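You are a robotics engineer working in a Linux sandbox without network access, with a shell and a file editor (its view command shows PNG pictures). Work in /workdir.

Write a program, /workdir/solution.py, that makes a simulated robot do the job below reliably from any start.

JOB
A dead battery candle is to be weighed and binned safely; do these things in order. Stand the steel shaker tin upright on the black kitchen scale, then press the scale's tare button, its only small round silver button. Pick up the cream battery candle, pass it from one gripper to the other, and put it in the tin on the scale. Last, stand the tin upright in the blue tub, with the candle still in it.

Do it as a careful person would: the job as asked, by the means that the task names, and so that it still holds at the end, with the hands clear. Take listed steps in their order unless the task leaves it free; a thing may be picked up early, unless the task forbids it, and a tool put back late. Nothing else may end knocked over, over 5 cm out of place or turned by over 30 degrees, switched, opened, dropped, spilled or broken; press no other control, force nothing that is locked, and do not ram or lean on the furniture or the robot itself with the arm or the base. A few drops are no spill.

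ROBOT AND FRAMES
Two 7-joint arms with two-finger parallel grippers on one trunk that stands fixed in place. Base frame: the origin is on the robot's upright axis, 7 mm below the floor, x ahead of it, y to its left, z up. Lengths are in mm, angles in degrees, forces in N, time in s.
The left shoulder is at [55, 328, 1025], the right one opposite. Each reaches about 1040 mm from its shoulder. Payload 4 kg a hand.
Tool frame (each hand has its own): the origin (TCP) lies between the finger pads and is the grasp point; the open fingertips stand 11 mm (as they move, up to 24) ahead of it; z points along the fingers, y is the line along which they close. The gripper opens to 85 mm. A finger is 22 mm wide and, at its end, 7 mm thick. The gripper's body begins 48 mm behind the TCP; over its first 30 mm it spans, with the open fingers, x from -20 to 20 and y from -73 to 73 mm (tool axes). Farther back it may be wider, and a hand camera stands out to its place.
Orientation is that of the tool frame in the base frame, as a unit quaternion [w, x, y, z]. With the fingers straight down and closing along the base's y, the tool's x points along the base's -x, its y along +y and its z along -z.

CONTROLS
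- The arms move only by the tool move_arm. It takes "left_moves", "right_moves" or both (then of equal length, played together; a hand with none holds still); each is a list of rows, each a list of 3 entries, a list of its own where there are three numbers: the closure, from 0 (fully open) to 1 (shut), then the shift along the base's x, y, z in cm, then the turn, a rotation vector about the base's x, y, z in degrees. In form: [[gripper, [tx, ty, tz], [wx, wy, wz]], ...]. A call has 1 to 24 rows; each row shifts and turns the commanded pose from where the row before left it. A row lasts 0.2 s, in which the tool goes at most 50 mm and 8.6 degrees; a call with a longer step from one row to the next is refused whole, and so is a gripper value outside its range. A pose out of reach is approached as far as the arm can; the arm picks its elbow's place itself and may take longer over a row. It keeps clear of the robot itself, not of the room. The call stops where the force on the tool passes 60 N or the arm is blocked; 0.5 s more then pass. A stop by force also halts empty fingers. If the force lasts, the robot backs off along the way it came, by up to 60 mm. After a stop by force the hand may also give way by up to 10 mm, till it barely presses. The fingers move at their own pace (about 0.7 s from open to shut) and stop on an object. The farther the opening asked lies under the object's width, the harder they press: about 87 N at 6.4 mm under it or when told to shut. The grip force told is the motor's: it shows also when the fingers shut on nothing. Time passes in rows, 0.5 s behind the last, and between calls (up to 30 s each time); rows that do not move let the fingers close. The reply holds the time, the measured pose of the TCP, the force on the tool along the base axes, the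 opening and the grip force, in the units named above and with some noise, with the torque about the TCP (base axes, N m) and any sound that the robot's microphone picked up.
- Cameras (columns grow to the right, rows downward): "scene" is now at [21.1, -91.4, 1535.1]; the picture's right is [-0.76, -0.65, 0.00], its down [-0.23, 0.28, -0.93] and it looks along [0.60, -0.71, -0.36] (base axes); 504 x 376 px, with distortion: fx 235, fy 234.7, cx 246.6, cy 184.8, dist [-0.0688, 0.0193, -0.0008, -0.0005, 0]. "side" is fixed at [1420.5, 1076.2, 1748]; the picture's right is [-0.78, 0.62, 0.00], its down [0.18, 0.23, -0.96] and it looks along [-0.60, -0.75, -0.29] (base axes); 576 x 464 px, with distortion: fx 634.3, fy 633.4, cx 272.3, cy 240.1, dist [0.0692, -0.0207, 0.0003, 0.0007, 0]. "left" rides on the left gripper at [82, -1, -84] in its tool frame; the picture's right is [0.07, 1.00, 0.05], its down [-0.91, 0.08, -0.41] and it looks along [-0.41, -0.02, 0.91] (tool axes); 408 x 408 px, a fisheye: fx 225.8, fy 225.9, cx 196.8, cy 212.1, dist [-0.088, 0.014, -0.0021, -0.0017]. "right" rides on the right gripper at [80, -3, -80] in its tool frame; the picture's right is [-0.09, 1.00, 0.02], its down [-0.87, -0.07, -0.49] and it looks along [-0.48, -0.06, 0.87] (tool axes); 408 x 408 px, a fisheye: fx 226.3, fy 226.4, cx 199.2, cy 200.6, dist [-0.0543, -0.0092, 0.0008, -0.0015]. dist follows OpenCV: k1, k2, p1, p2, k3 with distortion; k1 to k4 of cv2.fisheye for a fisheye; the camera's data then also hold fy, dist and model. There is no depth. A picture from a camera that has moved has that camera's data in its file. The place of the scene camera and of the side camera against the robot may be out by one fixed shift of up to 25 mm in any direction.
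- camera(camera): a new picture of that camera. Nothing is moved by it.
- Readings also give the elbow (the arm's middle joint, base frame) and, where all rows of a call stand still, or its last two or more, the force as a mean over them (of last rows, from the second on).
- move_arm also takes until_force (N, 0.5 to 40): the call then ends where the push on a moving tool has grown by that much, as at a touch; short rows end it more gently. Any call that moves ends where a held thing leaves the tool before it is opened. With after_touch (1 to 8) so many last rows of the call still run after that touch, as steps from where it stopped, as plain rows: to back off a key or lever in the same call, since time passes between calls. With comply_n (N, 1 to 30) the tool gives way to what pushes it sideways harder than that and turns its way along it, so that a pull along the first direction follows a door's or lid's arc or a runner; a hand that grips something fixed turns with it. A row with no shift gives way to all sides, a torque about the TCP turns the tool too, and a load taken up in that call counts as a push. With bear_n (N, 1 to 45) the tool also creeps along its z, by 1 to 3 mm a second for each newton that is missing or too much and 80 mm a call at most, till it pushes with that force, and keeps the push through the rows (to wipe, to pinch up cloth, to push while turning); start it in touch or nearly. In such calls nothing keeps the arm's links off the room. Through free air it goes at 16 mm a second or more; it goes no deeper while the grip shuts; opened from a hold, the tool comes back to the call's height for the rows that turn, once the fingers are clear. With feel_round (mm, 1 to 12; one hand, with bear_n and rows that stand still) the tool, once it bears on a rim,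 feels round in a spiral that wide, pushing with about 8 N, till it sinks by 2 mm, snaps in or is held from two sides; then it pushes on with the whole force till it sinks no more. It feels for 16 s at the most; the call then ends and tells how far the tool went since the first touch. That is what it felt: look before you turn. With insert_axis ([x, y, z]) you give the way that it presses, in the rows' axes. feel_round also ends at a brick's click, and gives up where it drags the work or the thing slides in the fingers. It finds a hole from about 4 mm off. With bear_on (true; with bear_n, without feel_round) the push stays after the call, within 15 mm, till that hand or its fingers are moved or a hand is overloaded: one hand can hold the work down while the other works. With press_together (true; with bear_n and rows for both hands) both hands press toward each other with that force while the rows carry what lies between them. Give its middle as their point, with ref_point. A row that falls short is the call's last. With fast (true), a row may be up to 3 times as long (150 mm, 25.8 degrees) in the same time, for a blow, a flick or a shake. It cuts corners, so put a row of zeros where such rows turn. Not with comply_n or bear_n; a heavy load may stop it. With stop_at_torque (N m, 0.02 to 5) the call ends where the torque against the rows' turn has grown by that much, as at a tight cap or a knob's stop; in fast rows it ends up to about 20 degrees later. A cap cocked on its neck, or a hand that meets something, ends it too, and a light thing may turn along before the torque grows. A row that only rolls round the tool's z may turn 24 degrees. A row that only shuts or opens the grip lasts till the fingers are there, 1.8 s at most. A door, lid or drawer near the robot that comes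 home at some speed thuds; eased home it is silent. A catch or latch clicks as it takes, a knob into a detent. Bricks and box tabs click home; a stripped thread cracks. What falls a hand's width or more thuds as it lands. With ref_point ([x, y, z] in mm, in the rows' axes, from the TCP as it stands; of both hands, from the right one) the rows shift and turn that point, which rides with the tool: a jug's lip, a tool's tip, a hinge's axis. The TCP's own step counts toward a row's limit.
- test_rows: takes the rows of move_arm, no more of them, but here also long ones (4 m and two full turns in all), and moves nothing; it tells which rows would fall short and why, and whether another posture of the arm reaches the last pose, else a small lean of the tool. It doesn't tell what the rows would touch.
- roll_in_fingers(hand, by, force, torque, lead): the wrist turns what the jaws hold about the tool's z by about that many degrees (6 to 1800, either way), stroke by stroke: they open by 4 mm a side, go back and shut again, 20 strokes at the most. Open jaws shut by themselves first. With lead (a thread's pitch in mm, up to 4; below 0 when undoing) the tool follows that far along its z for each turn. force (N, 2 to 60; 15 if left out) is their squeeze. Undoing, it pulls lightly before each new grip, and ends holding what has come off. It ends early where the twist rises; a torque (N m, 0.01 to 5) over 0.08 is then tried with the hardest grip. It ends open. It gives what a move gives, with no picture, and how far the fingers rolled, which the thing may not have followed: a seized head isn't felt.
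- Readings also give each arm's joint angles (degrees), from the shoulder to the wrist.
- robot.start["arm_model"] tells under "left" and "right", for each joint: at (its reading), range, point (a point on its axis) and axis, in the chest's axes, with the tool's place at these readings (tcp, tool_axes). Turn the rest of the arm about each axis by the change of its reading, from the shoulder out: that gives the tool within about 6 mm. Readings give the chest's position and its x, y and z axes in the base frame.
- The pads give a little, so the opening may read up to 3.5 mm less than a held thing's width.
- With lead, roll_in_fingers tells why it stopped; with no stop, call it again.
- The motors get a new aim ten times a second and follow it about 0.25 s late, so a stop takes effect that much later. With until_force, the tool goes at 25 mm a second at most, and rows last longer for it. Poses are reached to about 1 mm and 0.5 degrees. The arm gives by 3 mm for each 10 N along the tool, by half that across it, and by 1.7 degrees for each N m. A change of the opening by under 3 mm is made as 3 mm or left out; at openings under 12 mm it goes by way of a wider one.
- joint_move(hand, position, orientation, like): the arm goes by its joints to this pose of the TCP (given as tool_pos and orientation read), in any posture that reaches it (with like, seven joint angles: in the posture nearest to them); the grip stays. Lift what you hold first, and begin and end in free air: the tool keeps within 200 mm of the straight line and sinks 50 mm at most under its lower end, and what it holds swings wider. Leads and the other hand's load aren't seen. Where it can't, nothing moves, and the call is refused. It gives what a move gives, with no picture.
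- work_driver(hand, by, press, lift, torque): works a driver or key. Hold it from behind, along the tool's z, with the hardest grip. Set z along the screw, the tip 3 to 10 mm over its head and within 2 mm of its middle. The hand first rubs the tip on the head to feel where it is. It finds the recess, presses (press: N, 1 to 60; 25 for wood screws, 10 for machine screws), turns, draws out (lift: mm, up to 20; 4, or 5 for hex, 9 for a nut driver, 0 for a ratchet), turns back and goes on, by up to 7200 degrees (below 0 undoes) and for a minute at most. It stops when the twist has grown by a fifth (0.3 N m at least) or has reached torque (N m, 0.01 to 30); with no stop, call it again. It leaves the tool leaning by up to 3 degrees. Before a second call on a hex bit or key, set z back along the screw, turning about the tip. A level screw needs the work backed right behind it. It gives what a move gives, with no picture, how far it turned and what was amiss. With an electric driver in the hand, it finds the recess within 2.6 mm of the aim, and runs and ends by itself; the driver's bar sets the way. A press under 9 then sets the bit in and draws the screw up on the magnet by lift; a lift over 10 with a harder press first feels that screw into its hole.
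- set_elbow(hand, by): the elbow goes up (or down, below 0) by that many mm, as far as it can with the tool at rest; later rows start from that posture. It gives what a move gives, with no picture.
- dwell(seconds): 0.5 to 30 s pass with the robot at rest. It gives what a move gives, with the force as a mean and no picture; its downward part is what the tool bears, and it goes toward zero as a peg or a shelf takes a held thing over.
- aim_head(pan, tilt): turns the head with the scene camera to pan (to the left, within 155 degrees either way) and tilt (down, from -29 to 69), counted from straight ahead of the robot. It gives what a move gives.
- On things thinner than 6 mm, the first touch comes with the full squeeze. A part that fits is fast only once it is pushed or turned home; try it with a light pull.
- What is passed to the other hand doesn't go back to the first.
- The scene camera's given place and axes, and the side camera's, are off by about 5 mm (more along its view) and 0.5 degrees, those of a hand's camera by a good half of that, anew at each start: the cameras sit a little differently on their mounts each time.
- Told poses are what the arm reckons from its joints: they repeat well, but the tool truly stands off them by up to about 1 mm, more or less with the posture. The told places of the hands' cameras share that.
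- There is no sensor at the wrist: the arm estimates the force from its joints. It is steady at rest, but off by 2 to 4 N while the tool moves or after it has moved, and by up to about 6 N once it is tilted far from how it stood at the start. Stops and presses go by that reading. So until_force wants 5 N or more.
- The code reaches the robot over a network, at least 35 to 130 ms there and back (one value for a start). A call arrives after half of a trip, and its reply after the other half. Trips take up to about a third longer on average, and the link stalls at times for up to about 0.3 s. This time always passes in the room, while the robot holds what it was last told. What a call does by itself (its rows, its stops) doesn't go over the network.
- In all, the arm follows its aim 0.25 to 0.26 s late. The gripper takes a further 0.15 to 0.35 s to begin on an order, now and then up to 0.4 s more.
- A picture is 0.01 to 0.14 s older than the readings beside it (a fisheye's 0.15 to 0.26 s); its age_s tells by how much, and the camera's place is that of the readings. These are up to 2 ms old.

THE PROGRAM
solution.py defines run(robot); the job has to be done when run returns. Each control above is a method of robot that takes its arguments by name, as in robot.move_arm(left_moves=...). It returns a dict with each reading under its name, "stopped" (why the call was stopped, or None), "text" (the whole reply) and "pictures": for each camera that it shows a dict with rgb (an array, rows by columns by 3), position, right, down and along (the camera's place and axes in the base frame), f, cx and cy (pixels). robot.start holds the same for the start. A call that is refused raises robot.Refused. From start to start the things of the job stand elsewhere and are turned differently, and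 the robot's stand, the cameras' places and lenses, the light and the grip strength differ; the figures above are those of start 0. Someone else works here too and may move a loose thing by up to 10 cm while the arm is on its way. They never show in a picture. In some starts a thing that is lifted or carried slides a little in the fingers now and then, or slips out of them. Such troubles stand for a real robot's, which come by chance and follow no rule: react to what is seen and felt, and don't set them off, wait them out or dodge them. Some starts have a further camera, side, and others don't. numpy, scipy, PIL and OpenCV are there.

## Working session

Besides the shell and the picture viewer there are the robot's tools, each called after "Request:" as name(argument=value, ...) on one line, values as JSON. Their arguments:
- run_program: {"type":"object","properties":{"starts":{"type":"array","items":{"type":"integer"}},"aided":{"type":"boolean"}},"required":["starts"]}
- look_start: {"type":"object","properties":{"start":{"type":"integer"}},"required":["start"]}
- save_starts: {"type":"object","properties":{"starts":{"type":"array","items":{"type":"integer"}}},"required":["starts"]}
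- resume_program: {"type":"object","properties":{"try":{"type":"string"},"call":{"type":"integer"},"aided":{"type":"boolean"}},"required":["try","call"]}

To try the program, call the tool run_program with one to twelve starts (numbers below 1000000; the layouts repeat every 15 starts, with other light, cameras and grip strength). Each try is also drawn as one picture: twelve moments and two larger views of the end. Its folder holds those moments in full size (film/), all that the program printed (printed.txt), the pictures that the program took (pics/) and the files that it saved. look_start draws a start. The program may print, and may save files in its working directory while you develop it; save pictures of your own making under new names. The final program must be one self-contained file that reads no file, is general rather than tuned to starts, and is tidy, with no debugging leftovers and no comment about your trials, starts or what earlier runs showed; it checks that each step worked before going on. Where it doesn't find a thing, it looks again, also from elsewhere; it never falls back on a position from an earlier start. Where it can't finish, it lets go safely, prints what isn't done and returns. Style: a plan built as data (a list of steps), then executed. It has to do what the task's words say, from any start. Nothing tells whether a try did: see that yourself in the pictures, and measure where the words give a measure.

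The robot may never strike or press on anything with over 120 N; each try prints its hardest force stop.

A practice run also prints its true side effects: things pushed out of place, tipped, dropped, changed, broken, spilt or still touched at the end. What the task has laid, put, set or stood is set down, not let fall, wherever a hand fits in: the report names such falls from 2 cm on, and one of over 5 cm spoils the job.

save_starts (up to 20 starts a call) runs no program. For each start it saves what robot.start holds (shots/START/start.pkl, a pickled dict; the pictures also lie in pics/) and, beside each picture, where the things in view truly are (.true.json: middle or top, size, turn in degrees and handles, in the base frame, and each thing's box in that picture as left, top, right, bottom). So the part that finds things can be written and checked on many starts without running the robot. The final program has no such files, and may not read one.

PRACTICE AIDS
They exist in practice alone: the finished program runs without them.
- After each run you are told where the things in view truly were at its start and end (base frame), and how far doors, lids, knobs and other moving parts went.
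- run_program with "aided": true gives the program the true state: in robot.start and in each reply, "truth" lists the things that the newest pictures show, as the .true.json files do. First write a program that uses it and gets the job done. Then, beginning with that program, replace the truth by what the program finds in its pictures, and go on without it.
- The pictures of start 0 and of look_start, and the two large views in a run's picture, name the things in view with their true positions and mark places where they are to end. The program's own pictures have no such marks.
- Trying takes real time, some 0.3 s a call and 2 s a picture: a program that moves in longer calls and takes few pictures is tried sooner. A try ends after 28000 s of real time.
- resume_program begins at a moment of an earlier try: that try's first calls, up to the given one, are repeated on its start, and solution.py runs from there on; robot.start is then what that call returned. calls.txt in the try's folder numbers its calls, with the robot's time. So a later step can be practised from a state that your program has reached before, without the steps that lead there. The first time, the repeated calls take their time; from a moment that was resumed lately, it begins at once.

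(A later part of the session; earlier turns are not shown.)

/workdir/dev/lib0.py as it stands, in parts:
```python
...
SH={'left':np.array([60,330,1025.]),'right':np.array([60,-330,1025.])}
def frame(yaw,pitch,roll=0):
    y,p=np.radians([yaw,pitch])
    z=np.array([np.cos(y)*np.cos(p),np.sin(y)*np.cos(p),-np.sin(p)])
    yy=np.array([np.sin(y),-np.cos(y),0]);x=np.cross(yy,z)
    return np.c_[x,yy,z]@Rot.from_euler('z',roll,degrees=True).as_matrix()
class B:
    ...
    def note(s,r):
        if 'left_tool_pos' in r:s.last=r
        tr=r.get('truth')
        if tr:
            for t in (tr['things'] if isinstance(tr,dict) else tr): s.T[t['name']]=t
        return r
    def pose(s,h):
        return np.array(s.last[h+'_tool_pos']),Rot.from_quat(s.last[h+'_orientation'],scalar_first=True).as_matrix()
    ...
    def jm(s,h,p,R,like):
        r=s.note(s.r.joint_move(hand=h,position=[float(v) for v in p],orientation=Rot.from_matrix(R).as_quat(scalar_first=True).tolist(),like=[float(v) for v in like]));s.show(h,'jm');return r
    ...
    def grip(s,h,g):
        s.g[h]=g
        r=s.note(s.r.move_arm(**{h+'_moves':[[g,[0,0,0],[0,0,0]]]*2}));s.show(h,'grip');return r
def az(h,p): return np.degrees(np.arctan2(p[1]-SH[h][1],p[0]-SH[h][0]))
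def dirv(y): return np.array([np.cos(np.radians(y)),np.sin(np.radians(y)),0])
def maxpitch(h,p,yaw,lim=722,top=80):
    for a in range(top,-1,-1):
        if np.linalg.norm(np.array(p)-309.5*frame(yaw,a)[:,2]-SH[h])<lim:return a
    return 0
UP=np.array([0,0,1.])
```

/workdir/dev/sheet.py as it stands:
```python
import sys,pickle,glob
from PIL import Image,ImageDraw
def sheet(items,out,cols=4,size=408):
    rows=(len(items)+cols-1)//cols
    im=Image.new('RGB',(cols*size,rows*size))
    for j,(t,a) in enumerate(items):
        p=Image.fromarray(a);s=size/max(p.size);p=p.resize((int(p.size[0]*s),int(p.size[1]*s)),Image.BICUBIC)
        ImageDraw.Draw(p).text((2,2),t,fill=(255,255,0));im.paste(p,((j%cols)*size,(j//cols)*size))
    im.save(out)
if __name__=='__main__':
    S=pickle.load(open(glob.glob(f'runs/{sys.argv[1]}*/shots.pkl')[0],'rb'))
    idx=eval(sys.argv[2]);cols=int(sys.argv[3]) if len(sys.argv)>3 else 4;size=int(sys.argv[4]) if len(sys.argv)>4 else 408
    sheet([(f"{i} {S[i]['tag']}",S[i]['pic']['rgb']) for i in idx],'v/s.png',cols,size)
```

```bash
cd /workdir && cat > dev/aided3.py <<'E'
class B2(B):
    def __init__(s,robot):
        super().__init__(robot);s.shots=[]
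    def state(s):
        o=[]
        for n in('small shaker tin','battery candle','kitchen scale pan','blue tub'):
            t=s.T.get(n)
            if t:o.append('%s%s/%s'%(n[-3:],[int(v) for v in t.get('centre',t.get('top'))],t.get('tilt','')))
        return ' '.join(o)
    def show(s,h,tag=''):
        r=s.last
        extra=[l for l in r['text'].split('\n') if not l.startswith(('left_','right_','chest','head p','t:','left joints','right joints'))]
        print(tag,h[0],r['t'],r[h+'_tool_pos'],'q',[int(v) for v in r[h+'_joint angles']],'F',r[h+'_contact_force'],'op',r[h+'_opening'],r[h+'_grasp_force'],'ez',int(r[h+'_elbow'][2]),r['stopped'] or '',extra or '','|',s.state())
    def go(s,h,p,R=None,g=None,step=45,fix=True,**kw):
        p0,R0=s.pose(h)
        if R is None:R=R0
        if g is not None:s.g[h]=g
        d=np.array(p)-p0;w=Rot.from_matrix(R@R0.T).as_rotvec(degrees=True)
        n=int(max(1,np.ceil(np.linalg.norm(d)/step),np.ceil(np.linalg.norm(w)/8*45/max(step,25))))
        rows=[[s.g[h],(d/n/10).tolist(),(w/n).tolist()]]*n
        while rows:
            r=s.note(s.r.move_arm(**{h+'_moves':rows[:24]},**kw));rows=rows[24:]
            s.show(h,'go e%.1f'%np.linalg.norm(s.pose(h)[0]-p))
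            if r['stopped']:break
        if fix and not kw and not r['stopped'] and np.linalg.norm(s.pose(h)[0]-p)>2.5:
            s.note(s.r.dwell(seconds=.5));s.show(h,'  dwell e%.1f'%np.linalg.norm(s.pose(h)[0]-p))
            if np.linalg.norm(s.pose(h)[0]-p)>2:return s.go(h,p,R,fix=False)
        return r
    def pic(s,c,tag):
        r=s.note(s.r.camera(camera=c));s.shots.append(dict(tag=tag,cam=c,pic=r['pictures'][c],truth=r['truth'],read={k:v for k,v in s.last.items() if k not in('pictures','truth','text')}))
        print('PIC',len(s.shots)-1,tag,'|',s.state())
def reach(h,p,R): return np.linalg.norm(np.array(p)-309.5*R[:,2]-SH[h])
class Lost(Exception):pass
def run(robot):
    b=B2(robot);pic=b.pic
    def C(n): t=b.T[n];return np.array(t.get('centre',t.get('top')))
    def held(h):
        if b.last[h+'_opening']<20:
            print('LOST');b.note(robot.dwell(seconds=2))
            for c in('scene','left','right','side'):pic(c,'lost')
            raise Lost
    try:
        pan=robot.start['head pan, tilt'][0]
        for h in('right','left'):
            yaw=pan
            p=SH[h]+dirv(yaw)*520;p[2]=1380
            r=b.jm(h,p,frame(yaw,15),[yaw if h=='right' else -yaw,-15,0,100,0,15,0])
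        for c in('scene','left','right'):pic(c,'ready')
        for h,dy in(('left',20),('left',0),('right',-25),('right',20)):
            p=SH[h]+dirv(pan+dy)*520;p[2]=1380;b.go(h,p,frame(pan+dy,15))
            if dy:pic(h,'sweep')
        h='right'
        c=C('kitchen scale pan');y=az(h,c)
        b.go(h,c-dirv(y+25)*220+UP*170,frame(y+25,20));pic(h,'scale far')
        b.go(h,c-dirv(y)*170+UP*160,frame(y,35));pic(h,'scale near')
        def move_tin(goalf,pm,lift,fr):
            def tin():
                t=b.T['small shaker tin'];H=t['size'][2];c=C('small shaker tin');c[2]=t['foot_top_z'][0]+fr*H
                return c,H,az(h,c)
            c,H,y=tin();g=goalf()+UP*fr*H;yg=az(h,g)
            a=min(pm,maxpitch(h,c+UP*15,y,726),maxpitch(h,g+UP*lift,yg,726));print('pitch',a)
            b.go(h,c-dirv(y+25)*170+UP*110,frame(y+25,20));pic(h,'tin side')
            b.go(h,c-dirv(y-25)*170+UP*110,frame(y-25,20));pic(h,'tin side')
            c,H,y=tin()
            b.go(h,c-dirv(y)*120+UP*50,frame(y,a));pic(h,'tin near')
            c,H,y=tin()
            b.go(h,c-dirv(y)*70+UP*20,frame(y,a));pic(h,'tin near2')
            c2,H,y=tin()
            if np.linalg.norm(c-c2)>3:
                c=c2;b.go(h,c-dirv(y)*70+UP*20,frame(y,a));pic(h,'tin near2')
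            b.go(h,c,step=15);pic(h,'tin around')
            b.grip(h,1);pic(h,'tin gripped');held(h)
            b.go(h,c+UP*15,step=10);held(h)
            m=c-dirv(y)*30;m[2]=g[2]+lift
            b.go(h,m,step=20);pic(h,'tin lifted');held(h)
            b.go(h,(m+g+UP*lift)/2,frame((y+yg)/2,a),step=20);pic(h,'tin mid');pic('scene','tin mid');pic('left','tin mid');held(h)
            g=goalf()+UP*fr*H
            b.go(h,g+UP*lift,frame(yg,a),step=20);pic(h,'tin over');held(h)
            b.go(h,g-UP*20,step=8,until_force=8);pic(h,'tin down');held(h)
            b.grip(h,0)
            b.go(h,g-dirv(yg)*80+UP*70,step=20);pic(h,'tin left')
        def pang():
            c=C('kitchen scale pan');return c-dirv(az('right',c))*15
        move_tin(pang,25,15,.64)
        k=C('kitchen scale tare button')+UP;y=az(h,k)
        a=maxpitch(h,k+UP*50,y,top=50);R=frame(y,a);off=R@np.array([-11,0,24.]);print('pitch',a)
        b.go(h,k-off+UP*50-dirv(y)*50,R);pic(h,'button open')
        b.grip(h,1);pic(h,'button shut')
        k=C('kitchen scale tare button')+UP
        b.go(h,k-off+UP*15,R)
        r=b.go(h,k-off-UP*15,R,step=2,until_force=10);pic(h,'button pressed');print(b.T['kitchen scale tare button'])
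        b.go(h,k-off+UP*15,R)
        b.go(h,k-off+UP*50-dirv(y)*50,R,g=0);pic(h,'button after')
        b.note(robot.dwell(seconds=1));pic(h,'button after2')
        p=SH[h]+dirv(y-10)*560;p[2]=k[2]+200
        b.go(h,p,frame(y-10,20),g=0)
        h='left'
        t=b.T['battery candle'];c=C('battery candle');z0=t['foot_top_z'][0];c[2]=z0+18;y=az(h,c);R=frame(y,15)
        if reach(h,c-R[:,2]*10,R)>731:
            print('unreachable');h='right';y=az(h,c);R=frame(y,15)
        b.go(h,c-dirv(y+25)*190+UP*130,frame(y+25,20));pic(h,'candle side')
        b.go(h,c-dirv(y-25)*190+UP*130,frame(y-25,20));pic(h,'candle side')
        c[:2]=C('battery candle')[:2]
        b.go(h,c-dirv(y)*110+UP*50,R);pic(h,'candle near')
        c[:2]=C('battery candle')[:2]
        b.go(h,c-dirv(y)*60+UP*15,R);pic(h,'candle near2')
        c[:2]=C('battery candle')[:2]
        if h=='right':return
        b.go(h,c-R[:,2]*10,R,step=15);pic(h,'candle around')
        b.grip(h,1);pic(h,'candle gripped');held(h)
        b.go(h,c-R[:,2]*10+UP*35,R,step=10);pic(h,'candle lifted');held(h)
        tin=C('small shaker tin');tin[2]=b.T['small shaker tin']['foot_top_z'][1];yt=az('right',tin)
        ai=maxpitch('right',tin+UP*5-dirv(yt)*10,yt,728,top=45);aR=min(45,max(ai,36));print('pitch',ai,aR)
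        k=C('kitchen scale tare button');e=k+np.array([-10,90,0]) if abs(pan)<40 else c+np.array([-40,40,0])
        for f in np.linspace(0,1,21):
            m=c+f*(e-c);m[2]=z0+35
            sc,yl=min((max(reach('left',m+UP*18,frame(yl,15)),reach('right',m+UP*60,frame(yl+92,aR))),yl) for yl in range(-110,10,2))
            if sc<725:break
        print('meet',m,f,sc,yl)
        RL=frame(yl,15);RR=frame(yl+92,aR)
        b.go(h,m+UP*18-RL[:,2]*10,RL,step=20);pic(h,'candle meet');held(h)
        h='right';g=m+UP*(39+11/np.cos(np.radians(aR)))-RR[:,2]*10
        D=t['size'][0]
        b.go(h,g-RR[:,2]*60-dirv(az(h,m))*100,RR,g=1-(D+18)/85);pic(h,'meet far')
        b.go(h,g-RR[:,2]*50,RR);pic(h,'meet near')
        b.go(h,g,RR,step=10);pic(h,'meet around');pic('left','meet around')
        b.grip(h,1);pic(h,'meet gripped');pic('left','meet gripped');pic('side','meet gripped')
        b.grip('left',1-(D+14)/85);b.go('left',m+UP*18-RL[:,2]*80,step=15);pic('left','passed');pic(h,'passed');held(h)
        p=SH['left']+dirv(pan+15)*520;p[2]=1300;b.go('left',p,frame(pan+15,15),g=0)
        p,R=b.pose(h);c=C('battery candle');c[2]=b.T['battery candle']['foot_top_z'][0];off=R.T@(c-p)
        ao=next(a for a in range(ai,-20,-1) if reach(h,tin+UP*15-frame(yt,a)@off,frame(yt,a))<728);print('over pitch',ao)
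        Ro=frame(yt,ao);R=frame(yt,ai)
        b.go(h,tin+UP*15-dirv(yt-40)*130-Ro@off,Ro,step=20);pic(h,'carry');held(h)
        tin[:2]=C('small shaker tin')[:2]
        b.go(h,tin+UP*15-Ro@off,Ro,step=20);pic(h,'over');held(h)
        b.go(h,tin-UP*30-R@off,R,step=8);pic(h,'in0')
        b.go(h,tin-UP*90-R@off,R,step=4,until_force=6);pic(h,'in');pic('side','in')
        b.go(h,b.pose(h)[0]+UP*6,step=3)
        b.grip(h,1-(D+8)/85);pic(h,'let go')
        p,R=b.pose(h);b.go(h,p+UP*45-dirv(yt)*20,Ro,step=10)
        b.go(h,p+UP*50-dirv(yt)*100,step=20,g=0);pic(h,'after')
        c=C('blue tub');y=az(h,c);c[2]=z0
        b.go(h,c-dirv(y+20)*200+UP*200,frame(y+20,25));pic(h,'tub')
        b.go(h,c-dirv(y-20)*200+UP*200,frame(y-20,25));pic(h,'tub')
        def tubg():
            c=C('blue tub');c[2]=z0+5;return c
        move_tin(tubg,30,85,.68)
        p=SH[h]+dirv(y)*520;p[2]=1380;b.go(h,p,frame(y,15));pic(h,'end')
    except Lost: pass
    finally:
        pickle.dump(b.shots,open('shots.pkl','wb'));print('.\n'*1000)
E
cat dev/lib0.py dev/aided3.py > solution.py; sed -i "s/print('.\\\\n'\*1000)/print(' '*2500)/" solution.py dev/aided3.py; tail -2 solution.py; df -h . | tail -1
```

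```text
    finally:
        pickle.dump(b.shots,open('shots.pkl','wb'));print(' '*2500)
/dev/vda        252G  1.5G   80G   2% /
```

Request:
run_program(starts=[0,1,2], aided=true)

```text
start 0: the program ran to its end; ended at 54 s after 37 calls; force stops 0; side effects: none; picture: runs/006_start0/film.png
truly, at the start (base frame, mm): small shaker tin middle [428.0, -933.0, 1147.0], turned 160.0 degrees; kitchen scale pan top [504.0, -756.0, 1098.0], turned -149.0 degrees; kitchen scale tare button middle [398.0, -692.0, 1099.0], slid to -0.0 (shut 0.0, open 2.0); battery candle middle [684.0, -413.0, 1121.0], turned 61.0 degrees; kitchen scale middle [494.0, -740.0, 1088.0], turned -149.0 degrees
truly, at the end (base frame, mm): small shaker tin middle [428.0, -933.0, 1147.0], turned 160.0 degrees; kitchen scale pan top [504.0, -756.0, 1098.0], turned -149.0 degrees; battery candle middle [684.0, -413.0, 1121.0], turned 61.0 degrees; blue tub top [115.0, -1033.0, 1083.0], turned 91.0 degrees; kitchen scale middle [494.0, -740.0, 1088.0], turned -149.0 degrees; syrup bottle middle [416.0, -1048.0, 1210.0], turned -156.0 degrees; bitters bottle middle [577.0, -941.0, 1158.0], turned -100.0 degrees; bitters bottle middle [639.0, -883.0, 1158.0], turned -138.0 degrees; syrup bottle middle [509.0, -1097.0, 1210.0], turned -69.0 degrees; blue tub middle [115.0, -1033.0, 1115.0], turned 91.0 degrees; bitters bottle middle [704.0, -937.0, 1158.0], turned -114.0 degrees; bitters bottle middle [732.0, -866.0, 1158.0], turned -75.0 degrees; syrup bottle middle [441.0, -1213.0, 1210.0], turned -87.0 degrees; syrup bottle middle [242.0, -1248.0, 1210.0], turned -84.0 degrees; bitters bottle middle [804.0, -743.0, 1158.0], turned -115.0 degrees
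truly, parts that move: kitchen scale tare button slides from 0 (shut) to 2 (open) mm: -0 at the start, -0 to -0 on the way, -0 at the end; first candle button slides from 0 (shut) to 3 (open) mm: -0 at the start, -0 to -0 on the way, -0 at the end

start 1: the program ran to its end; ended at 173 s after 141 calls; force stops 1, the hardest at 60 N; side effects: none; picture: runs/006_start1/film.png
truly, at the start (base frame, mm): small shaker tin middle [877.0, -306.0, 1030.0], turned 170.0 degrees; kitchen scale pan top [988.0, -86.0, 985.0], turned -95.0 degrees; kitchen scale tare button middle [885.0, -129.0, 986.0], slid to -0.0 (shut 0.0, open 2.0); battery candle middle [919.0, 327.0, 1006.0], turned 43.0 degrees; blue tub top [950.0, -588.0, 972.0], turned 117.0 degrees
truly, at the end (base frame, mm): small shaker tin middle [951.0, -588.0, 1034.0], turned 146.0 degrees; kitchen scale pan top [988.0, -86.0, 985.0], turned -95.0 degrees; kitchen scale tare button middle [885.0, -129.0, 986.0], slid to -0.0 (shut 0.0, open 2.0); battery candle middle [950.0, -586.0, 1014.0], turned -67.0 degrees; blue tub top [950.0, -588.0, 972.0], turned 117.0 degrees
truly, parts that move: kitchen scale tare button slides from 0 (shut) to 2 (open) mm: -0 at the start, -0 to 1.9 on the way, -0 at the end; first candle button slides from 0 (shut) to 3 (open) mm: -0 at the start, -0 to -0 on the way, -0 at the end

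start 2: the program ran to its end; ended at 159 s after 134 calls; force stops 0; side effects: none; picture: runs/006_start2/film.png
truly, at the start (base frame, mm): small shaker tin middle [781.0, -393.0, 1105.0], turned 142.0 degrees; kitchen scale pan top [855.0, -195.0, 1056.0], turned -70.0 degrees; kitchen scale tare button middle [774.0, -284.0, 1057.0], slid to -0.0 (shut 0.0, open 2.0); battery candle middle [773.0, -2.0, 1079.0], turned -61.0 degrees
truly, at the end (base frame, mm): small shaker tin middle [810.0, -631.0, 1109.0], turned 130.0 degrees; kitchen scale pan top [855.0, -195.0, 1056.0], turned -70.0 degrees; kitchen scale tare button middle [774.0, -284.0, 1057.0], slid to -0.0 (shut 0.0, open 2.0); battery candle middle [811.0, -632.0, 1087.0], turned -155.0 degrees; blue tub top [807.0, -629.0, 1042.0], turned 120.0 degrees; blue tub middle [807.0, -629.0, 1074.0], turned 120.0 degrees
truly, parts that move: kitchen scale tare button slides from 0 (shut) to 2 (open) mm: -0 at the start, -0 to 0.5 on the way, -0 at the end; first candle button slides from 0 (shut) to 3 (open) mm: -0 at the start, -0 to -0 on the way, -0 at the end
```

```bash
cd /workdir; tail -n 9 runs/006_start0/printed.txt | cut -c1-220; echo; grep -v PIC runs/006_start1/printed.txt | sed 's/ pan\[.*//' | sed -n '18,75p' | cut -c1-260; grep -B2 -A2 'button pressed' runs/006_start2/printed.txt | cut -c1-260
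```

```text
PIC 12 tin around | tin[428, -933, 1147]/0 dle[684, -413, 1121]/0 pan[504, -756, 1098]/ tub[115, -1033, 1115]/0
grip r 50.8 [381.3, -850.7, 1201.7] q [-175, -25, -89, 104, -89, 33, 75] F [0.3, -2.5, 2.2] op 0.0 69.3 ez 1402   | tin[428, -933, 1147]/0 dle[684, -413, 1121]/0 pan[504, -756, 1098]/ tub[115, -1033, 1115]/0
PIC 13 tin gripped | tin[428, -933, 1147]/0 dle[684, -413, 1121]/0 pan[504, -756, 1098]/ tub[115, -1033, 1115]/0
LOST
PIC 14 lost | tin[428, -933, 1147]/0 dle[684, -413, 1121]/0 pan[504, -756, 1098]/ tub[115, -1033, 1115]/0
PIC 15 lost | tin[428, -933, 1147]/0 dle[684, -413, 1121]/0 pan[504, -756, 1098]/ tub[115, -1033, 1115]/0
PIC 16 lost | tin[428, -933, 1147]/0 dle[684, -413, 1121]/0 pan[504, -756, 1098]/ tub[115, -1033, 1115]/0
PIC 17 lost | tin[428, -933, 1147]/0 dle[684, -413, 1121]/0 pan[504, -756, 1098]/ tub[115, -1033, 1115]/0
                                                                                                                                                                                                                            

go e0.6 r 45.9 [846.8, -306.4, 1078.9] q [18, 36, 28, 87, -118, 14, 107] F [3.3, -4.2, -4.9] op 66.8 69.4 ez 1363   | tin[847, -306, 1061]/0 dle[919, 327, 1006]/0
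go e1.5 r 48.9 [910.6, -198.6, 1080.2] q [1, 44, -16, 68, -102, -9, 110] F [3.1, -2.2, -3.2] op 66.8 69.0 ez 1324   | tin[911, -198, 1062]/0 dle[919, 327, 1006]/0
go e1.6 r 51.8 [973.4, -91.1, 1077.7] q [3, 61, -41, 40, -112, -24, 144] F [2.8, -2.9, -2.8] op 66.8 68.9 ez 1228   | tin[974, -91, 1060]/0 dle[919, 327, 1006]/0
go e21.3 r 53.8 [972.9, -89.9, 1065.0] q [3, 61, -38, 42, -110, -21, 140] F [2.4, -4.7, -5.3] op 66.8 68.1 ez 1227 stopped in row 5 (right hand): the force on the tool changed by as much as was asked; the commanded pose now lies on the row's line, as far along
grip r 55.3 [973.6, -89.9, 1064.9] q [3, 62, -39, 42, -110, -22, 141] F [2.8, -3.3, -4.7] op 85.1 0.0 ez 1226   | tin[974, -90, 1047]/0 dle[919, 327, 1006]/0
go e0.5 r 57.1 [896.2, -110.7, 1133.7] q [-1, 46, -36, 62, -107, -20, 129] F [5.0, -4.8, -1.5] op 85.1 0.2 ez 1318   | tin[974, -90, 1047]/0 dle[919, 327, 1006]/0
pitch 50
go e1.0 r 58.7 [829.1, -142.2, 1061.7] q [-5, 50, -52, 53, -126, -53, 154] F [3.1, -3.5, -0.7] op 85.1 0.0 ez 1296   | tin[974, -90, 1047]/0 dle[919, 327, 1006]/0
grip r 60.8 [829.2, -142.0, 1062.2] q [-5, 50, -52, 53, -126, -53, 154] F [3.1, -2.8, -0.9] op 0.0 56.0 ez 1296   | tin[974, -90, 1047]/0 dle[919, 327, 1006]/0
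go e0.7 r 61.8 [878.7, -130.3, 1027.7] q [0, 58, -49, 40, -126, -54, 159] F [1.0, -3.9, -1.4] op 0.0 56.2 ez 1250   | tin[974, -90, 1047]/0 dle[919, 327, 1006]/0
go e12.6 r 65.8 [878.5, -130.8, 1010.1] q [-1, 58, -49, 44, -125, -50, 157] F [2.8, -4.3, 0.5] op 0.0 59.5 ez 1248 stopped in row 16 (right hand): the force on the tool changed by as much as was asked; the commanded pose now lies on the row's line, as far alon
{'name': 'kitchen scale tare button', 'centre': [885.0, -129.0, 985.0], 'handles': [[885.0, -129.0, 986.0]], 'moves': 'slides', 'axis': [0.0, 0.0, -1.0], 'now': 1.9, 'shut_open': [0.0, 2.0]}
go e2.0 r 67.5 [878.6, -130.1, 1025.6] q [0, 58, -50, 41, -126, -54, 159] F [0.7, -2.7, -2.4] op 0.0 55.4 ez 1248   | tin[974, -90, 1047]/0 dle[919, 327, 1006]/0
go e1.0 r 69.7 [829.6, -142.2, 1063.4] q [-5, 50, -51, 53, -126, -52, 154] F [2.3, -1.3, -1.8] op 85.1 0.1 ez 1298   | tin[974, -90, 1047]/0 dle[919, 327, 1006]/0
go e1.1 r 75.3 [619.6, -294.7, 1186.7] q [-74, 5, -80, 118, -22, -9, 26] F [5.2, -1.5, -3.6] op 85.1 0.0 ez 1443   | tin[974, -90, 1047]/0 dle[919, 327, 1006]/0
go e0.9 l 79.8 [746.1, 248.1, 1116.0] q [-6, 40, -53, 92, 109, 73, -110] F [-5.5, -0.1, 3.3] op 85.1 0.0 ez 1349   | tin[974, -90, 1047]/0 dle[919, 327, 1006]/0
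go e2.1 l 82.9 [746.9, 405.9, 1115.4] q [-61, 46, -65, 92, 139, -11, -91] F [-3.8, 3.0, -0.1] op 85.1 0.2 ez 1321   | tin[974, -90, 1047]/0 dle[919, 327, 1006]/0
go e1.6 l 84.7 [809.1, 329.0, 1035.7] q [-37, 57, -66, 102, 153, 48, -112] F [-4.6, 4.6, 2.2] op 85.1 0.1 ez 1254   | tin[974, -90, 1047]/0 dle[919, 327, 1006]/0
go e0.5 l 86.5 [859.1, 327.2, 1001.5] q [-33, 64, -63, 93, 156, 45, -110] F [-4.3, 3.2, 4.3] op 85.1 0.0 ez 1211   | tin[974, -90, 1047]/0 dle[919, 327, 1006]/0
go e10.3 l 88.0 [899.3, 325.2, 989.9] q [-30, 67, -61, 83, 154, 38, -107] F [-28.4, 5.3, 8.1] op 85.1 0.0 ez 1194   | tin[974, -90, 1047]/0 dle[919, 327, 1006]/0
  dwell e10.2 l 89.1 [899.4, 325.0, 989.6] q [-30, 66, -61, 83, 154, 38, -107] F [-29.7, 5.1, 8.2] op 85.1 0.0 ez 1195   | tin[974, -90, 1047]/0 dle[919, 327, 1006]/0
go e10.3 l 89.9 [899.2, 325.6, 989.9] q [-29, 67, -61, 83, 154, 39, -107] F [-50.6, 5.8, 12.5] op 85.1 0.0 ez 1195   | tin[974, -90, 1047]/0 dle[919, 327, 1006]/0
grip l 91.9 [899.4, 325.4, 989.4] q [-29, 66, -61, 83, 153, 38, -106] F [-52.2, 7.9, 11.0] op 39.2 69.8 ez 1197   | tin[974, -90, 1047]/0 dle[919, 325, 1006]/0
go e35.3 l 93.1 [899.7, 325.7, 989.7] q [-29, 66, -61, 83, 153, 38, -106] F [-11.7, 3.0, 5.8] op 39.2 70.1 ez 1197 stopped in row 3 (left hand): the force on the tool passed its limit at 60 N (the readings are from after the stop); the commanded pose is now th
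pitch 34 36
meet [ 892.6  107.4 1003. ] 0.6000000000000001 724.3080356343778 -64
go e2.0 l 97.0 [888.5, 114.6, 1022.3] q [-15, 75, -50, 33, 151, -53, -91] F [-1.3, 3.0, 1.9] op 39.2 69.1 ez 1135  ['stops so far: 1, the hardest at 60 N'] | tin[974, -90, 1047]/0 dle[897, 98, 1040]/2
go e1.0 r 100.0 [754.1, 35.3, 1096.9] q [2, 42, -50, 72, -111, -32, 133] F [1.6, -4.9, -0.9] op 58.3 0.1 ez 1336  ['stops so far: 1, the hardest at 60 N'] | tin[974, -90, 1047]/0 dle[897, 98, 1040]/2
go e1.1 r 102.1 [849.9, 83.6, 1091.1] q [12, 59, -55, 41, -114, -42, 154] F [4.8, -1.7, -2.7] op 58.3 0.1 ez 1245  ['stops so far: 1, the hardest at 60 N'] | tin[974, -90, 1047]/0 dle[897, 98, 1040]/2
go e0.8 r 104.7 [885.0, 102.9, 1061.6] q [18, 66, -56, 25, -115, -45, 163] F [3.6, -6.5, -1.7] op 58.3 0.9 ez 1196  ['stops so far: 1, the hardest at 60 N'] | tin[974, -90, 1047]/0 dle[898, 99, 1040]/2
grip r 106.6 [888.1, 98.0, 1063.1] q [18, 66, -56, 24, -115, -45, 163] F [4.3, -9.4, -2.2] op 39.6 66.9 ez 1195  ['stops so far: 1, the hardest at 60 N'] | tin[974, -90, 1047]/0 dle[899, 103, 1040]/2
grip l 108.3 [889.4, 115.2, 1023.3] q [-14, 75, -50, 32, 151, -53, -91] F [-1.4, 1.1, 1.6] op 54.0 0.0 ez 1134  ['stops so far: 1, the hardest at 60 N'] | tin[974, -90, 1047]/0 dle[895, 109, 1038]/2
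go e1.1 l 109.9 [857.9, 176.1, 1041.5] q [-23, 70, -50, 42, 148, -54, -88] F [-0.7, 1.7, 0.8] op 54.0 0.1 ez 1167  ['stops so far: 1, the hardest at 60 N'] | tin[974, -90, 1047]/0 dle[895, 109, 1038]/2
go e2.3 l 114.0 [571.0, 432.1, 1302.0] q [-121, 20, -129, 110, 84, 23, -73] F [-5.6, 1.9, 3.4] op 84.8 0.0 ez 1422  ['stops so far: 1, the hardest at 60 N'] | tin[974, -90, 1047]/0 dle[895, 109, 1038]/2
over pitch 29
go e1.5 r 116.7 [837.5, -39.9, 1183.3] q [3, 43, -47, 58, -109, -38, 133] F [2.9, -2.4, -5.2] op 39.6 67.1 ez 1334  ['stops so far: 1, the hardest at 60 N'] | tin[974, -90, 1047]/0 dle[851, -37, 1162]/7
go e1.2 r 118.7 [956.6, -93.5, 1182.8] q [7, 61, -57, 19, -117, -46, 167] F [2.2, -5.1, -3.6] op 39.6 66.4 ez 1232  ['stops so far: 1, the hardest at 60 N'] | tin[974, -90, 1047]/0 dle[970, -90, 1161]/8
go e1.3 r 120.8 [959.9, -93.5, 1140.4] q [12, 66, -59, 7, -118, -54, 174] F [2.2, -3.7, -3.4] op 39.6 66.7 ez 1201  ['stops so far: 1, the hardest at 60 N'] | tin[974, -90, 1047]/0 dle[972, -91, 1118]/3
go e38.7 r 123.2 [960.7, -93.5, 1118.5] q [7, 64, -57, 19, -116, -48, 167] F [3.4, 0.1, -1.4] op 39.6 66.8 ez 1209 stopped in row 9 (right hand): the force on the tool changed by as much as was asked; the commanded pose now lies on the row's line, as far along
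go e0.5 r 124.3 [960.7, -93.0, 1124.6] q [9, 65, -58, 14, -117, -51, 170] F [2.9, -3.4, -4.8] op 39.6 66.7 ez 1203  ['stops so far: 1, the hardest at 60 N'] | tin[974, -90, 1047]/0 dle[973, -90, 1102]/3
grip r 125.7 [960.8, -92.8, 1124.6] q [9, 65, -58, 14, -117, -51, 170] F [1.8, -3.5, -2.8] op 48.1 0.2 ez 1203  ['stops so far: 1, the hardest at 60 N'] | tin[976, -87, 1047]/0 dle[974, -86, 1027]/0
go e0.5 r 127.4 [941.4, -98.1, 1169.1] q [2, 58, -57, 31, -114, -43, 158] F [4.4, -3.0, -2.7] op 48.1 0.0 ez 1251  ['stops so far: 1, the hardest at 60 N'] | tin[976, -87, 1047]/0 dle[974, -86, 1027]/0
go e0.7 r 129.1 [864.1, -118.4, 1175.3] q [-7, 45, -54, 59, -110, -35, 140] F [4.2, -3.9, -0.9] op 84.8 0.0 ez 1322  ['stops so far: 1, the hardest at 60 N'] | tin[976, -87, 1047]/0 dle[974, -86, 1027]/0
go e2.7 r 132.9 [751.1, -598.8, 1168.5] q [-71, 58, -91, 77, -112, -32, 171] F [2.9, -5.2, -3.4] op 84.8 0.1 ez 1252  ['stops so far: 1, the hardest at 60 N'] | tin[976, -87, 1047]/0 dle[974, -86, 1027]/0
  dwell e2.7 r 134.0 [751.0, -598.8, 1168.5] q [-71, 58, -91, 77, -112, -32, 171] F [3.0, -5.1, -3.4] op 84.8 0.1 ez 1252  ['stops so far: 1, the hardest at 60 N'] | tin[976, -87, 1047]/0 dle[974, -86, 1027]/0
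go e1.9 r 135.6 [749.4, -602.9, 1167.6] q [-71, 58, -91, 77, -113, -33, 172] F [5.1, -3.6, -2.1] op 84.8 0.0 ez 1247  ['stops so far: 1, the hardest at 60 N'] | tin[976, -87, 1047]/0 dle[974, -86, 1027]/0
go e0.4 r 138.2 [788.5, -469.6, 1168.1] q [-6, 29, -14, 78, -100, -43, 91] F [3.3, -1.4, -1.6] op 84.8 0.0 ez 1390  ['stops so far: 1, the hardest at 60 N'] | tin[976, -87, 1047]/0 dle[974, -86, 1027]/0
pitch 30
go e14.4 r 141.9 [842.6, -210.0, 1177.9] q [-31, 77, -117, 67, -87, -50, 175] F [5.2, -2.7, -1.4] op 84.8 0.1 ez 1125  ['right hand out of reach, approached as far as the arm can: row 10 (row 10: joint 7 at its end (1 is at the shoulder); short by 14.0 mm and 
  dwell e13.9 r 143.0 [842.4, -209.5, 1178.3] q [-31, 76, -116, 67, -87, -50, 175] F [5.9, -2.4, 0.1] op 84.8 0.1 ez 1125  ['stops so far: 1, the hardest at 60 N'] | tin[976, -87, 1047]/0 dle[974, -86, 1027]/0
go e12.6 r 143.7 [842.4, -208.2, 1178.2] q [-30, 77, -118, 67, -86, -51, 175] F [4.8, -4.3, -4.0] op 84.8 0.1 ez 1120  ['right hand out of reach, approached as far as the arm can: row 1 (row 1: joint 7 at its end (1 is at the shoulder); short by 13.0 mm and 4.
go e1.3 r 145.9 [808.9, -58.3, 1179.0] q [6, 68, -99, 64, -36, -91, 107] F [5.5, -4.3, -3.9] op 84.8 0.0 ez 1186  ['stops so far: 1, the hardest at 60 N'] | tin[976, -87, 1047]/0 dle[974, -86, 1027]/0
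go e1.0 r 147.6 [860.4, -116.9, 1118.8] q [-11, 75, -111, 66, -55, -69, 138] F [2.8, -3.1, -1.9] op 84.8 0.0 ez 1135  ['stops so far: 1, the hardest at 60 N'] | tin[976, -87, 1047]/0 dle[974, -86, 1027]/0
go e0.7 r 148.8 [908.1, -104.7, 1088.0] q [-7, 78, -110, 55, -54, -62, 143] F [2.2, -4.1, -2.6] op 84.8 0.0 ez 1114  ['stops so far: 1, the hardest at 60 N'] | tin[976, -87, 1047]/0 dle[974, -86, 1027]/0
go e0.6 r 150.5 [975.5, -87.3, 1068.7] q [3, 78, -109, 30, -58, -52, 157] F [1.8, -4.0, -1.3] op 84.8 0.1 ez 1113  ['stops so far: 1, the hardest at 60 N'] | tin[976, -87, 1047]/0 dle[974, -86, 1027]/0
grip r 152.7 [975.9, -88.0, 1068.8] q [3, 78, -109, 30, -58, -52, 157] F [1.8, -2.6, -2.5] op 67.7 69.5 ez 1113  ['stops so far: 1, the hardest at 60 N'] | tin[977, -88, 1047]/0 dle[975, -87, 1027]/0
go e1.3 r 153.8 [976.6, -86.4, 1082.7] q [4, 77, -109, 27, -59, -52, 159] F [6.1, -1.4, -6.5] op 67.7 68.6 ez 1123  ['stops so far: 1, the hardest at 60 N'] | tin[977, -86, 1061]/0 dle[976, -85, 1041]/0
go e0.7 r 155.1 [946.4, -95.0, 1141.9] q [2, 73, -112, 32, -59, -59, 157] F [3.3, -2.0, -5.3] op 67.7 68.9 ez 1152  ['stops so far: 1, the hardest at 60 N'] | tin[947, -95, 1120]/0 dle[945, -94, 1100]/0
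go e0.3 r 63.0 [767.0, -284.2, 1098.6] q [32, 34, 53, 73, -45, 48, 29] F [0.6, 0.3, 1.8] op 0.0 22.5 ez 1367   | tin[840, -197, 1123]/0 dle[773, -2, 1079]/0 pan[855, -195, 1056]/ tub[807, -629, 1074]/0
go e15.0 r 66.7 [766.7, -284.6, 1083.5] q [32, 34, 52, 76, -48, 45, 32] F [0.7, -1.0, 3.1] op 0.0 24.5 ez 1367 stopped in row 16 (right hand): the force on the tool changed by as much as was asked; the commanded pose now lies on the row's line, as far along as
PIC 23 button pressed | tin[840, -197, 1123]/0 dle[773, -2, 1079]/0 pan[855, -195, 1056]/ tub[807, -629, 1074]/0
{'name': 'kitchen scale tare button', 'centre': [774.0, -284.0, 1057.0], 'handles': [[774.0, -284.0, 1058.0]], 'moves': 'slides', 'axis': [0.0, 0.0, -1.0], 'now': 0.5, 'shut_open': [0.0, 2.0]}
go e2.5 r 67.6 [766.9, -284.0, 1096.0] q [32, 35, 53, 73, -46, 48, 29] F [0.4, 2.2, -1.0] op 0.0 22.1 ez 1366   | tin[840, -197, 1123]/0 dle[773, -2, 1079]/0 pan[855, -195, 1056]/ tub[807, -629, 1074]/0
```

View /workdir/runs/006_start1/film.png

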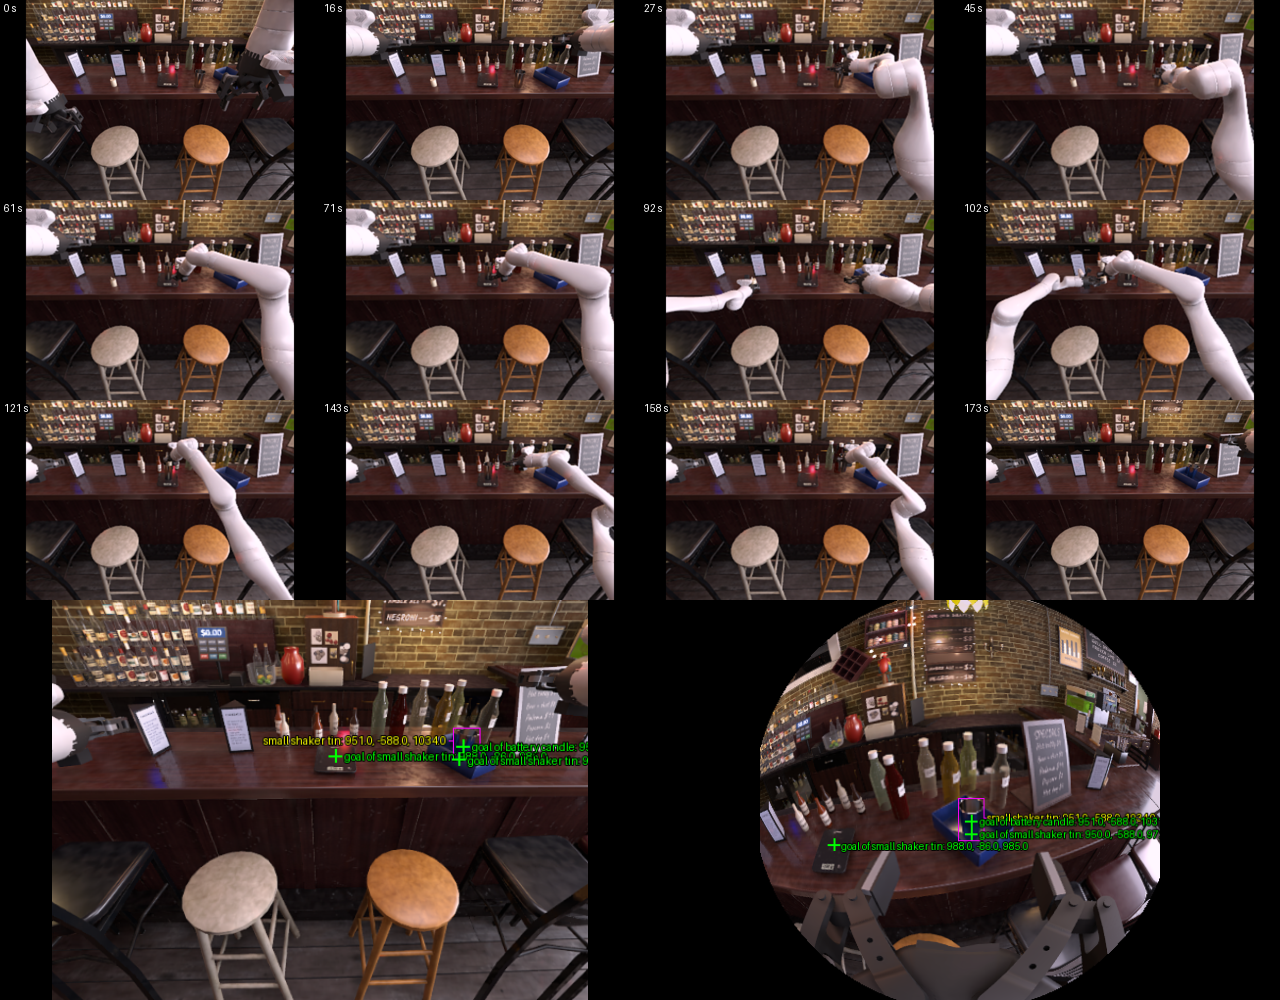

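```bash
cd /workdir && grep -m2 'stopped in row' runs/006_start1/printed.txt | cut -c100-700; grep -m1 'out of reach' runs/006_start0/printed.txt | cut -c1-700;  grep -B1 'button pressed' runs/006_start2/printed.txt | cut -c100-700; grep 'PIC.*\(candle\|meet\)' runs/006_start1/printed.txt | cut -d'|' -f1 | tr '\n' ' '; python3 dev/sheet.py 006_start1 "[30,31,38,39]"
```

```text
.8 68.1 ez 1227 stopped in row 5 (right hand): the force on the tool changed by as much as was asked; the commanded pose now lies on the row's line, as far along as the tool got ["stopped in row 5 (right hand): the force on the tool changed by as much as was asked; the commanded pose now lies on the row's line, as far along as the tool got"] | tin[974, -90, 1047]/1 dle[919, 327, 1006]/0 pan[988, -86, 985]/ tub[950, -588, 972]/
.0 59.5 ez 1248 stopped in row 16 (right hand): the force on the tool changed by as much as was asked; the commanded pose now lies on the row's line, as far along as the tool got ['heard: click', "stopped in row 16 (right hand): the force on the tool changed by as much as was asked; the commanded pose now lies on the row's line, as far along as the tool got"] | tin[974, -90, 1047]/0 dle[919, 327, 1006]/0 pan[988, -86, 985]/ tub[950, -588, 972]/
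go e31.0 r 43.6 [379.4, -849.7, 1202.8] q [-175, -28, -85, 104, -91, 38, 74] F [0.4, -2.6, 1.6] op 85.1 0.0 ez 1392  ['right hand out of reach, approached as far as the arm can: row 2 (row 2: joint 1 at its end (1 is at the shoulder); short by 31.0 mm and 0.0 degrees)'] | tin[428, -933, 1147]/0 dle[684, -413, 1121]/0 pan[504, -756, 1098]/ tub[115, -1033, 1115]/0
4.5 ez 1367 stopped in row 16 (right hand): the force on the tool changed by as much as was asked; the commanded pose now lies on the row's line, as far along as the tool got ['heard: click', "stopped in row 16 (right hand): the force on the tool changed by as much as was asked; the commanded pose now lies on the row's line, as far along as the tool got"] | tin[840, -197, 1123]/0 dle[773, -2, 1079]/0 pan[855, -195, 1056]/ tub[807, -629, 1074]/0
-629, 1074]/0
PIC 26 candle side  PIC 27 candle side  PIC 28 candle near  PIC 29 candle near2  PIC 30 candle around  PIC 31 candle gripped  PIC 32 candle lifted  PIC 33 candle meet  PIC 34 meet far  PIC 35 meet near  PIC 36 meet around  PIC 37 meet around  PIC 38 meet gripped  PIC 39 meet gripped  PIC 40 meet gripped  
```

View /workdir/v/s.png

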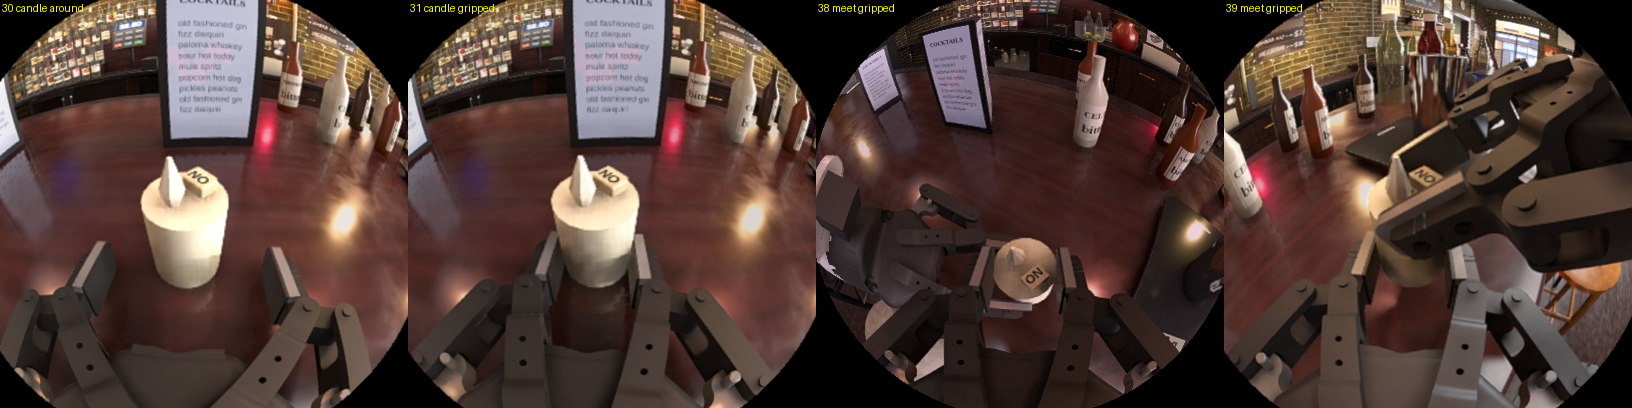

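```bash
cd /workdir && cat > dev/cam.py <<'E'
import numpy as np,cv2
def project(c,P):
    P=np.asarray(P,float);X=(P-c['position'])@np.array([c['right'],c['down'],c['along']]).T
    d=c['dist']
    if c['model']=='fisheye':
        r=np.hypot(X[...,0],X[...,1])+1e-9;t=np.arctan2(r,X[...,2]);t2=t*t
        k=t*(1+t2*(d[0]+t2*(d[1]+t2*(d[2]+t2*d[3]))))/r;x,y=X[...,0]*k,X[...,1]*k
    else:
        a,b=X[...,0]/X[...,2],X[...,1]/X[...,2];r2=a*a+b*b;k=1+r2*(d[0]+r2*(d[1]+r2*d[4]))
        x=a*k+2*d[2]*a*b+d[3]*(r2+2*a*a);y=b*k+d[2]*(r2+2*b*b)+2*d[3]*a*b
    return np.stack([c['f']*x+c['cx'],c['fy']*y+c['cy']],-1)
def ray(c,uv):
    K=np.array([[c['f'],0,c['cx']],[0,c['fy'],c['cy']],[0,0,1]]);uv=np.array(uv,float).reshape(-1,1,2)
    n=(cv2.fisheye.undistortPoints if c['model']=='fisheye' else cv2.undistortPoints)(uv,K,np.array(c['dist'],float))[:,0]
    d=np.c_[n,np.ones(len(n))]@np.array([c['right'],c['down'],c['along']]);return d/np.linalg.norm(d,axis=1)[:,None]
def tri(obs):
    A=np.zeros((3,3));b=np.zeros(3)
    for c,uv in obs:
        d=ray(c,uv)[0];M=np.eye(3)-np.outer(d,d);A+=M;b+=M@c['position']
    return np.linalg.solve(A,b)
E
python3 - <<'E'
import sys;sys.path.insert(0,'dev')
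from cam import *;from kin import fk
import pickle
from PIL import Image
s=pickle.load(open('shots/1/start.pkl','rb'));S=pickle.load(open('runs/006_start1/shots.pkl','rb'))
p,R,P,A=fk(s['arm_model']['left'],S[30]['read']['left_joint angles']);P=np.r_[P,[p]]+[0,0,1025];print(P)
ims=[]
for c in(s['pictures']['side'],S[0]['pic'],s['pictures']['left']):
    im=cv2.resize((255*(c['rgb']/255)**.6).astype(np.uint8),None,fx=1.3,fy=1.3)
    if c['model']!='fisheye':cv2.polylines(im,[(project(c,P[3:])*1.3).astype(np.int32)],False,(0,255,0))
    ims.append(np.pad(im,((0,620-im.shape[0]),(0,0),(0,0))))
Image.fromarray(np.hstack(ims)).save('v/s.png');print([i.shape for i in ims])
print(S[30]['read']['left_ft_torque'],S[30]['read']['left_contact_force'],S[29]['read']['left_ft_torque'])
E
```

```text
[[  60.    330.    896.6 ]
 [  57.34  334.67 1025.  ]
 [ 222.37  436.14 1107.23]
 [ 390.21  528.37 1194.54]
 [ 531.61  396.1  1117.21]
 [ 603.59  330.79 1075.06]
 [ 764.24  328.21 1027.71]
 [ 900.47  325.97  987.67]]
[(620, 749, 3), (620, 655, 3), (620, 530, 3)]
[-0.18, 2.28, -1.67] [-50.6, 5.8, 12.5] [-0.2, 0.78, -0.85]
```

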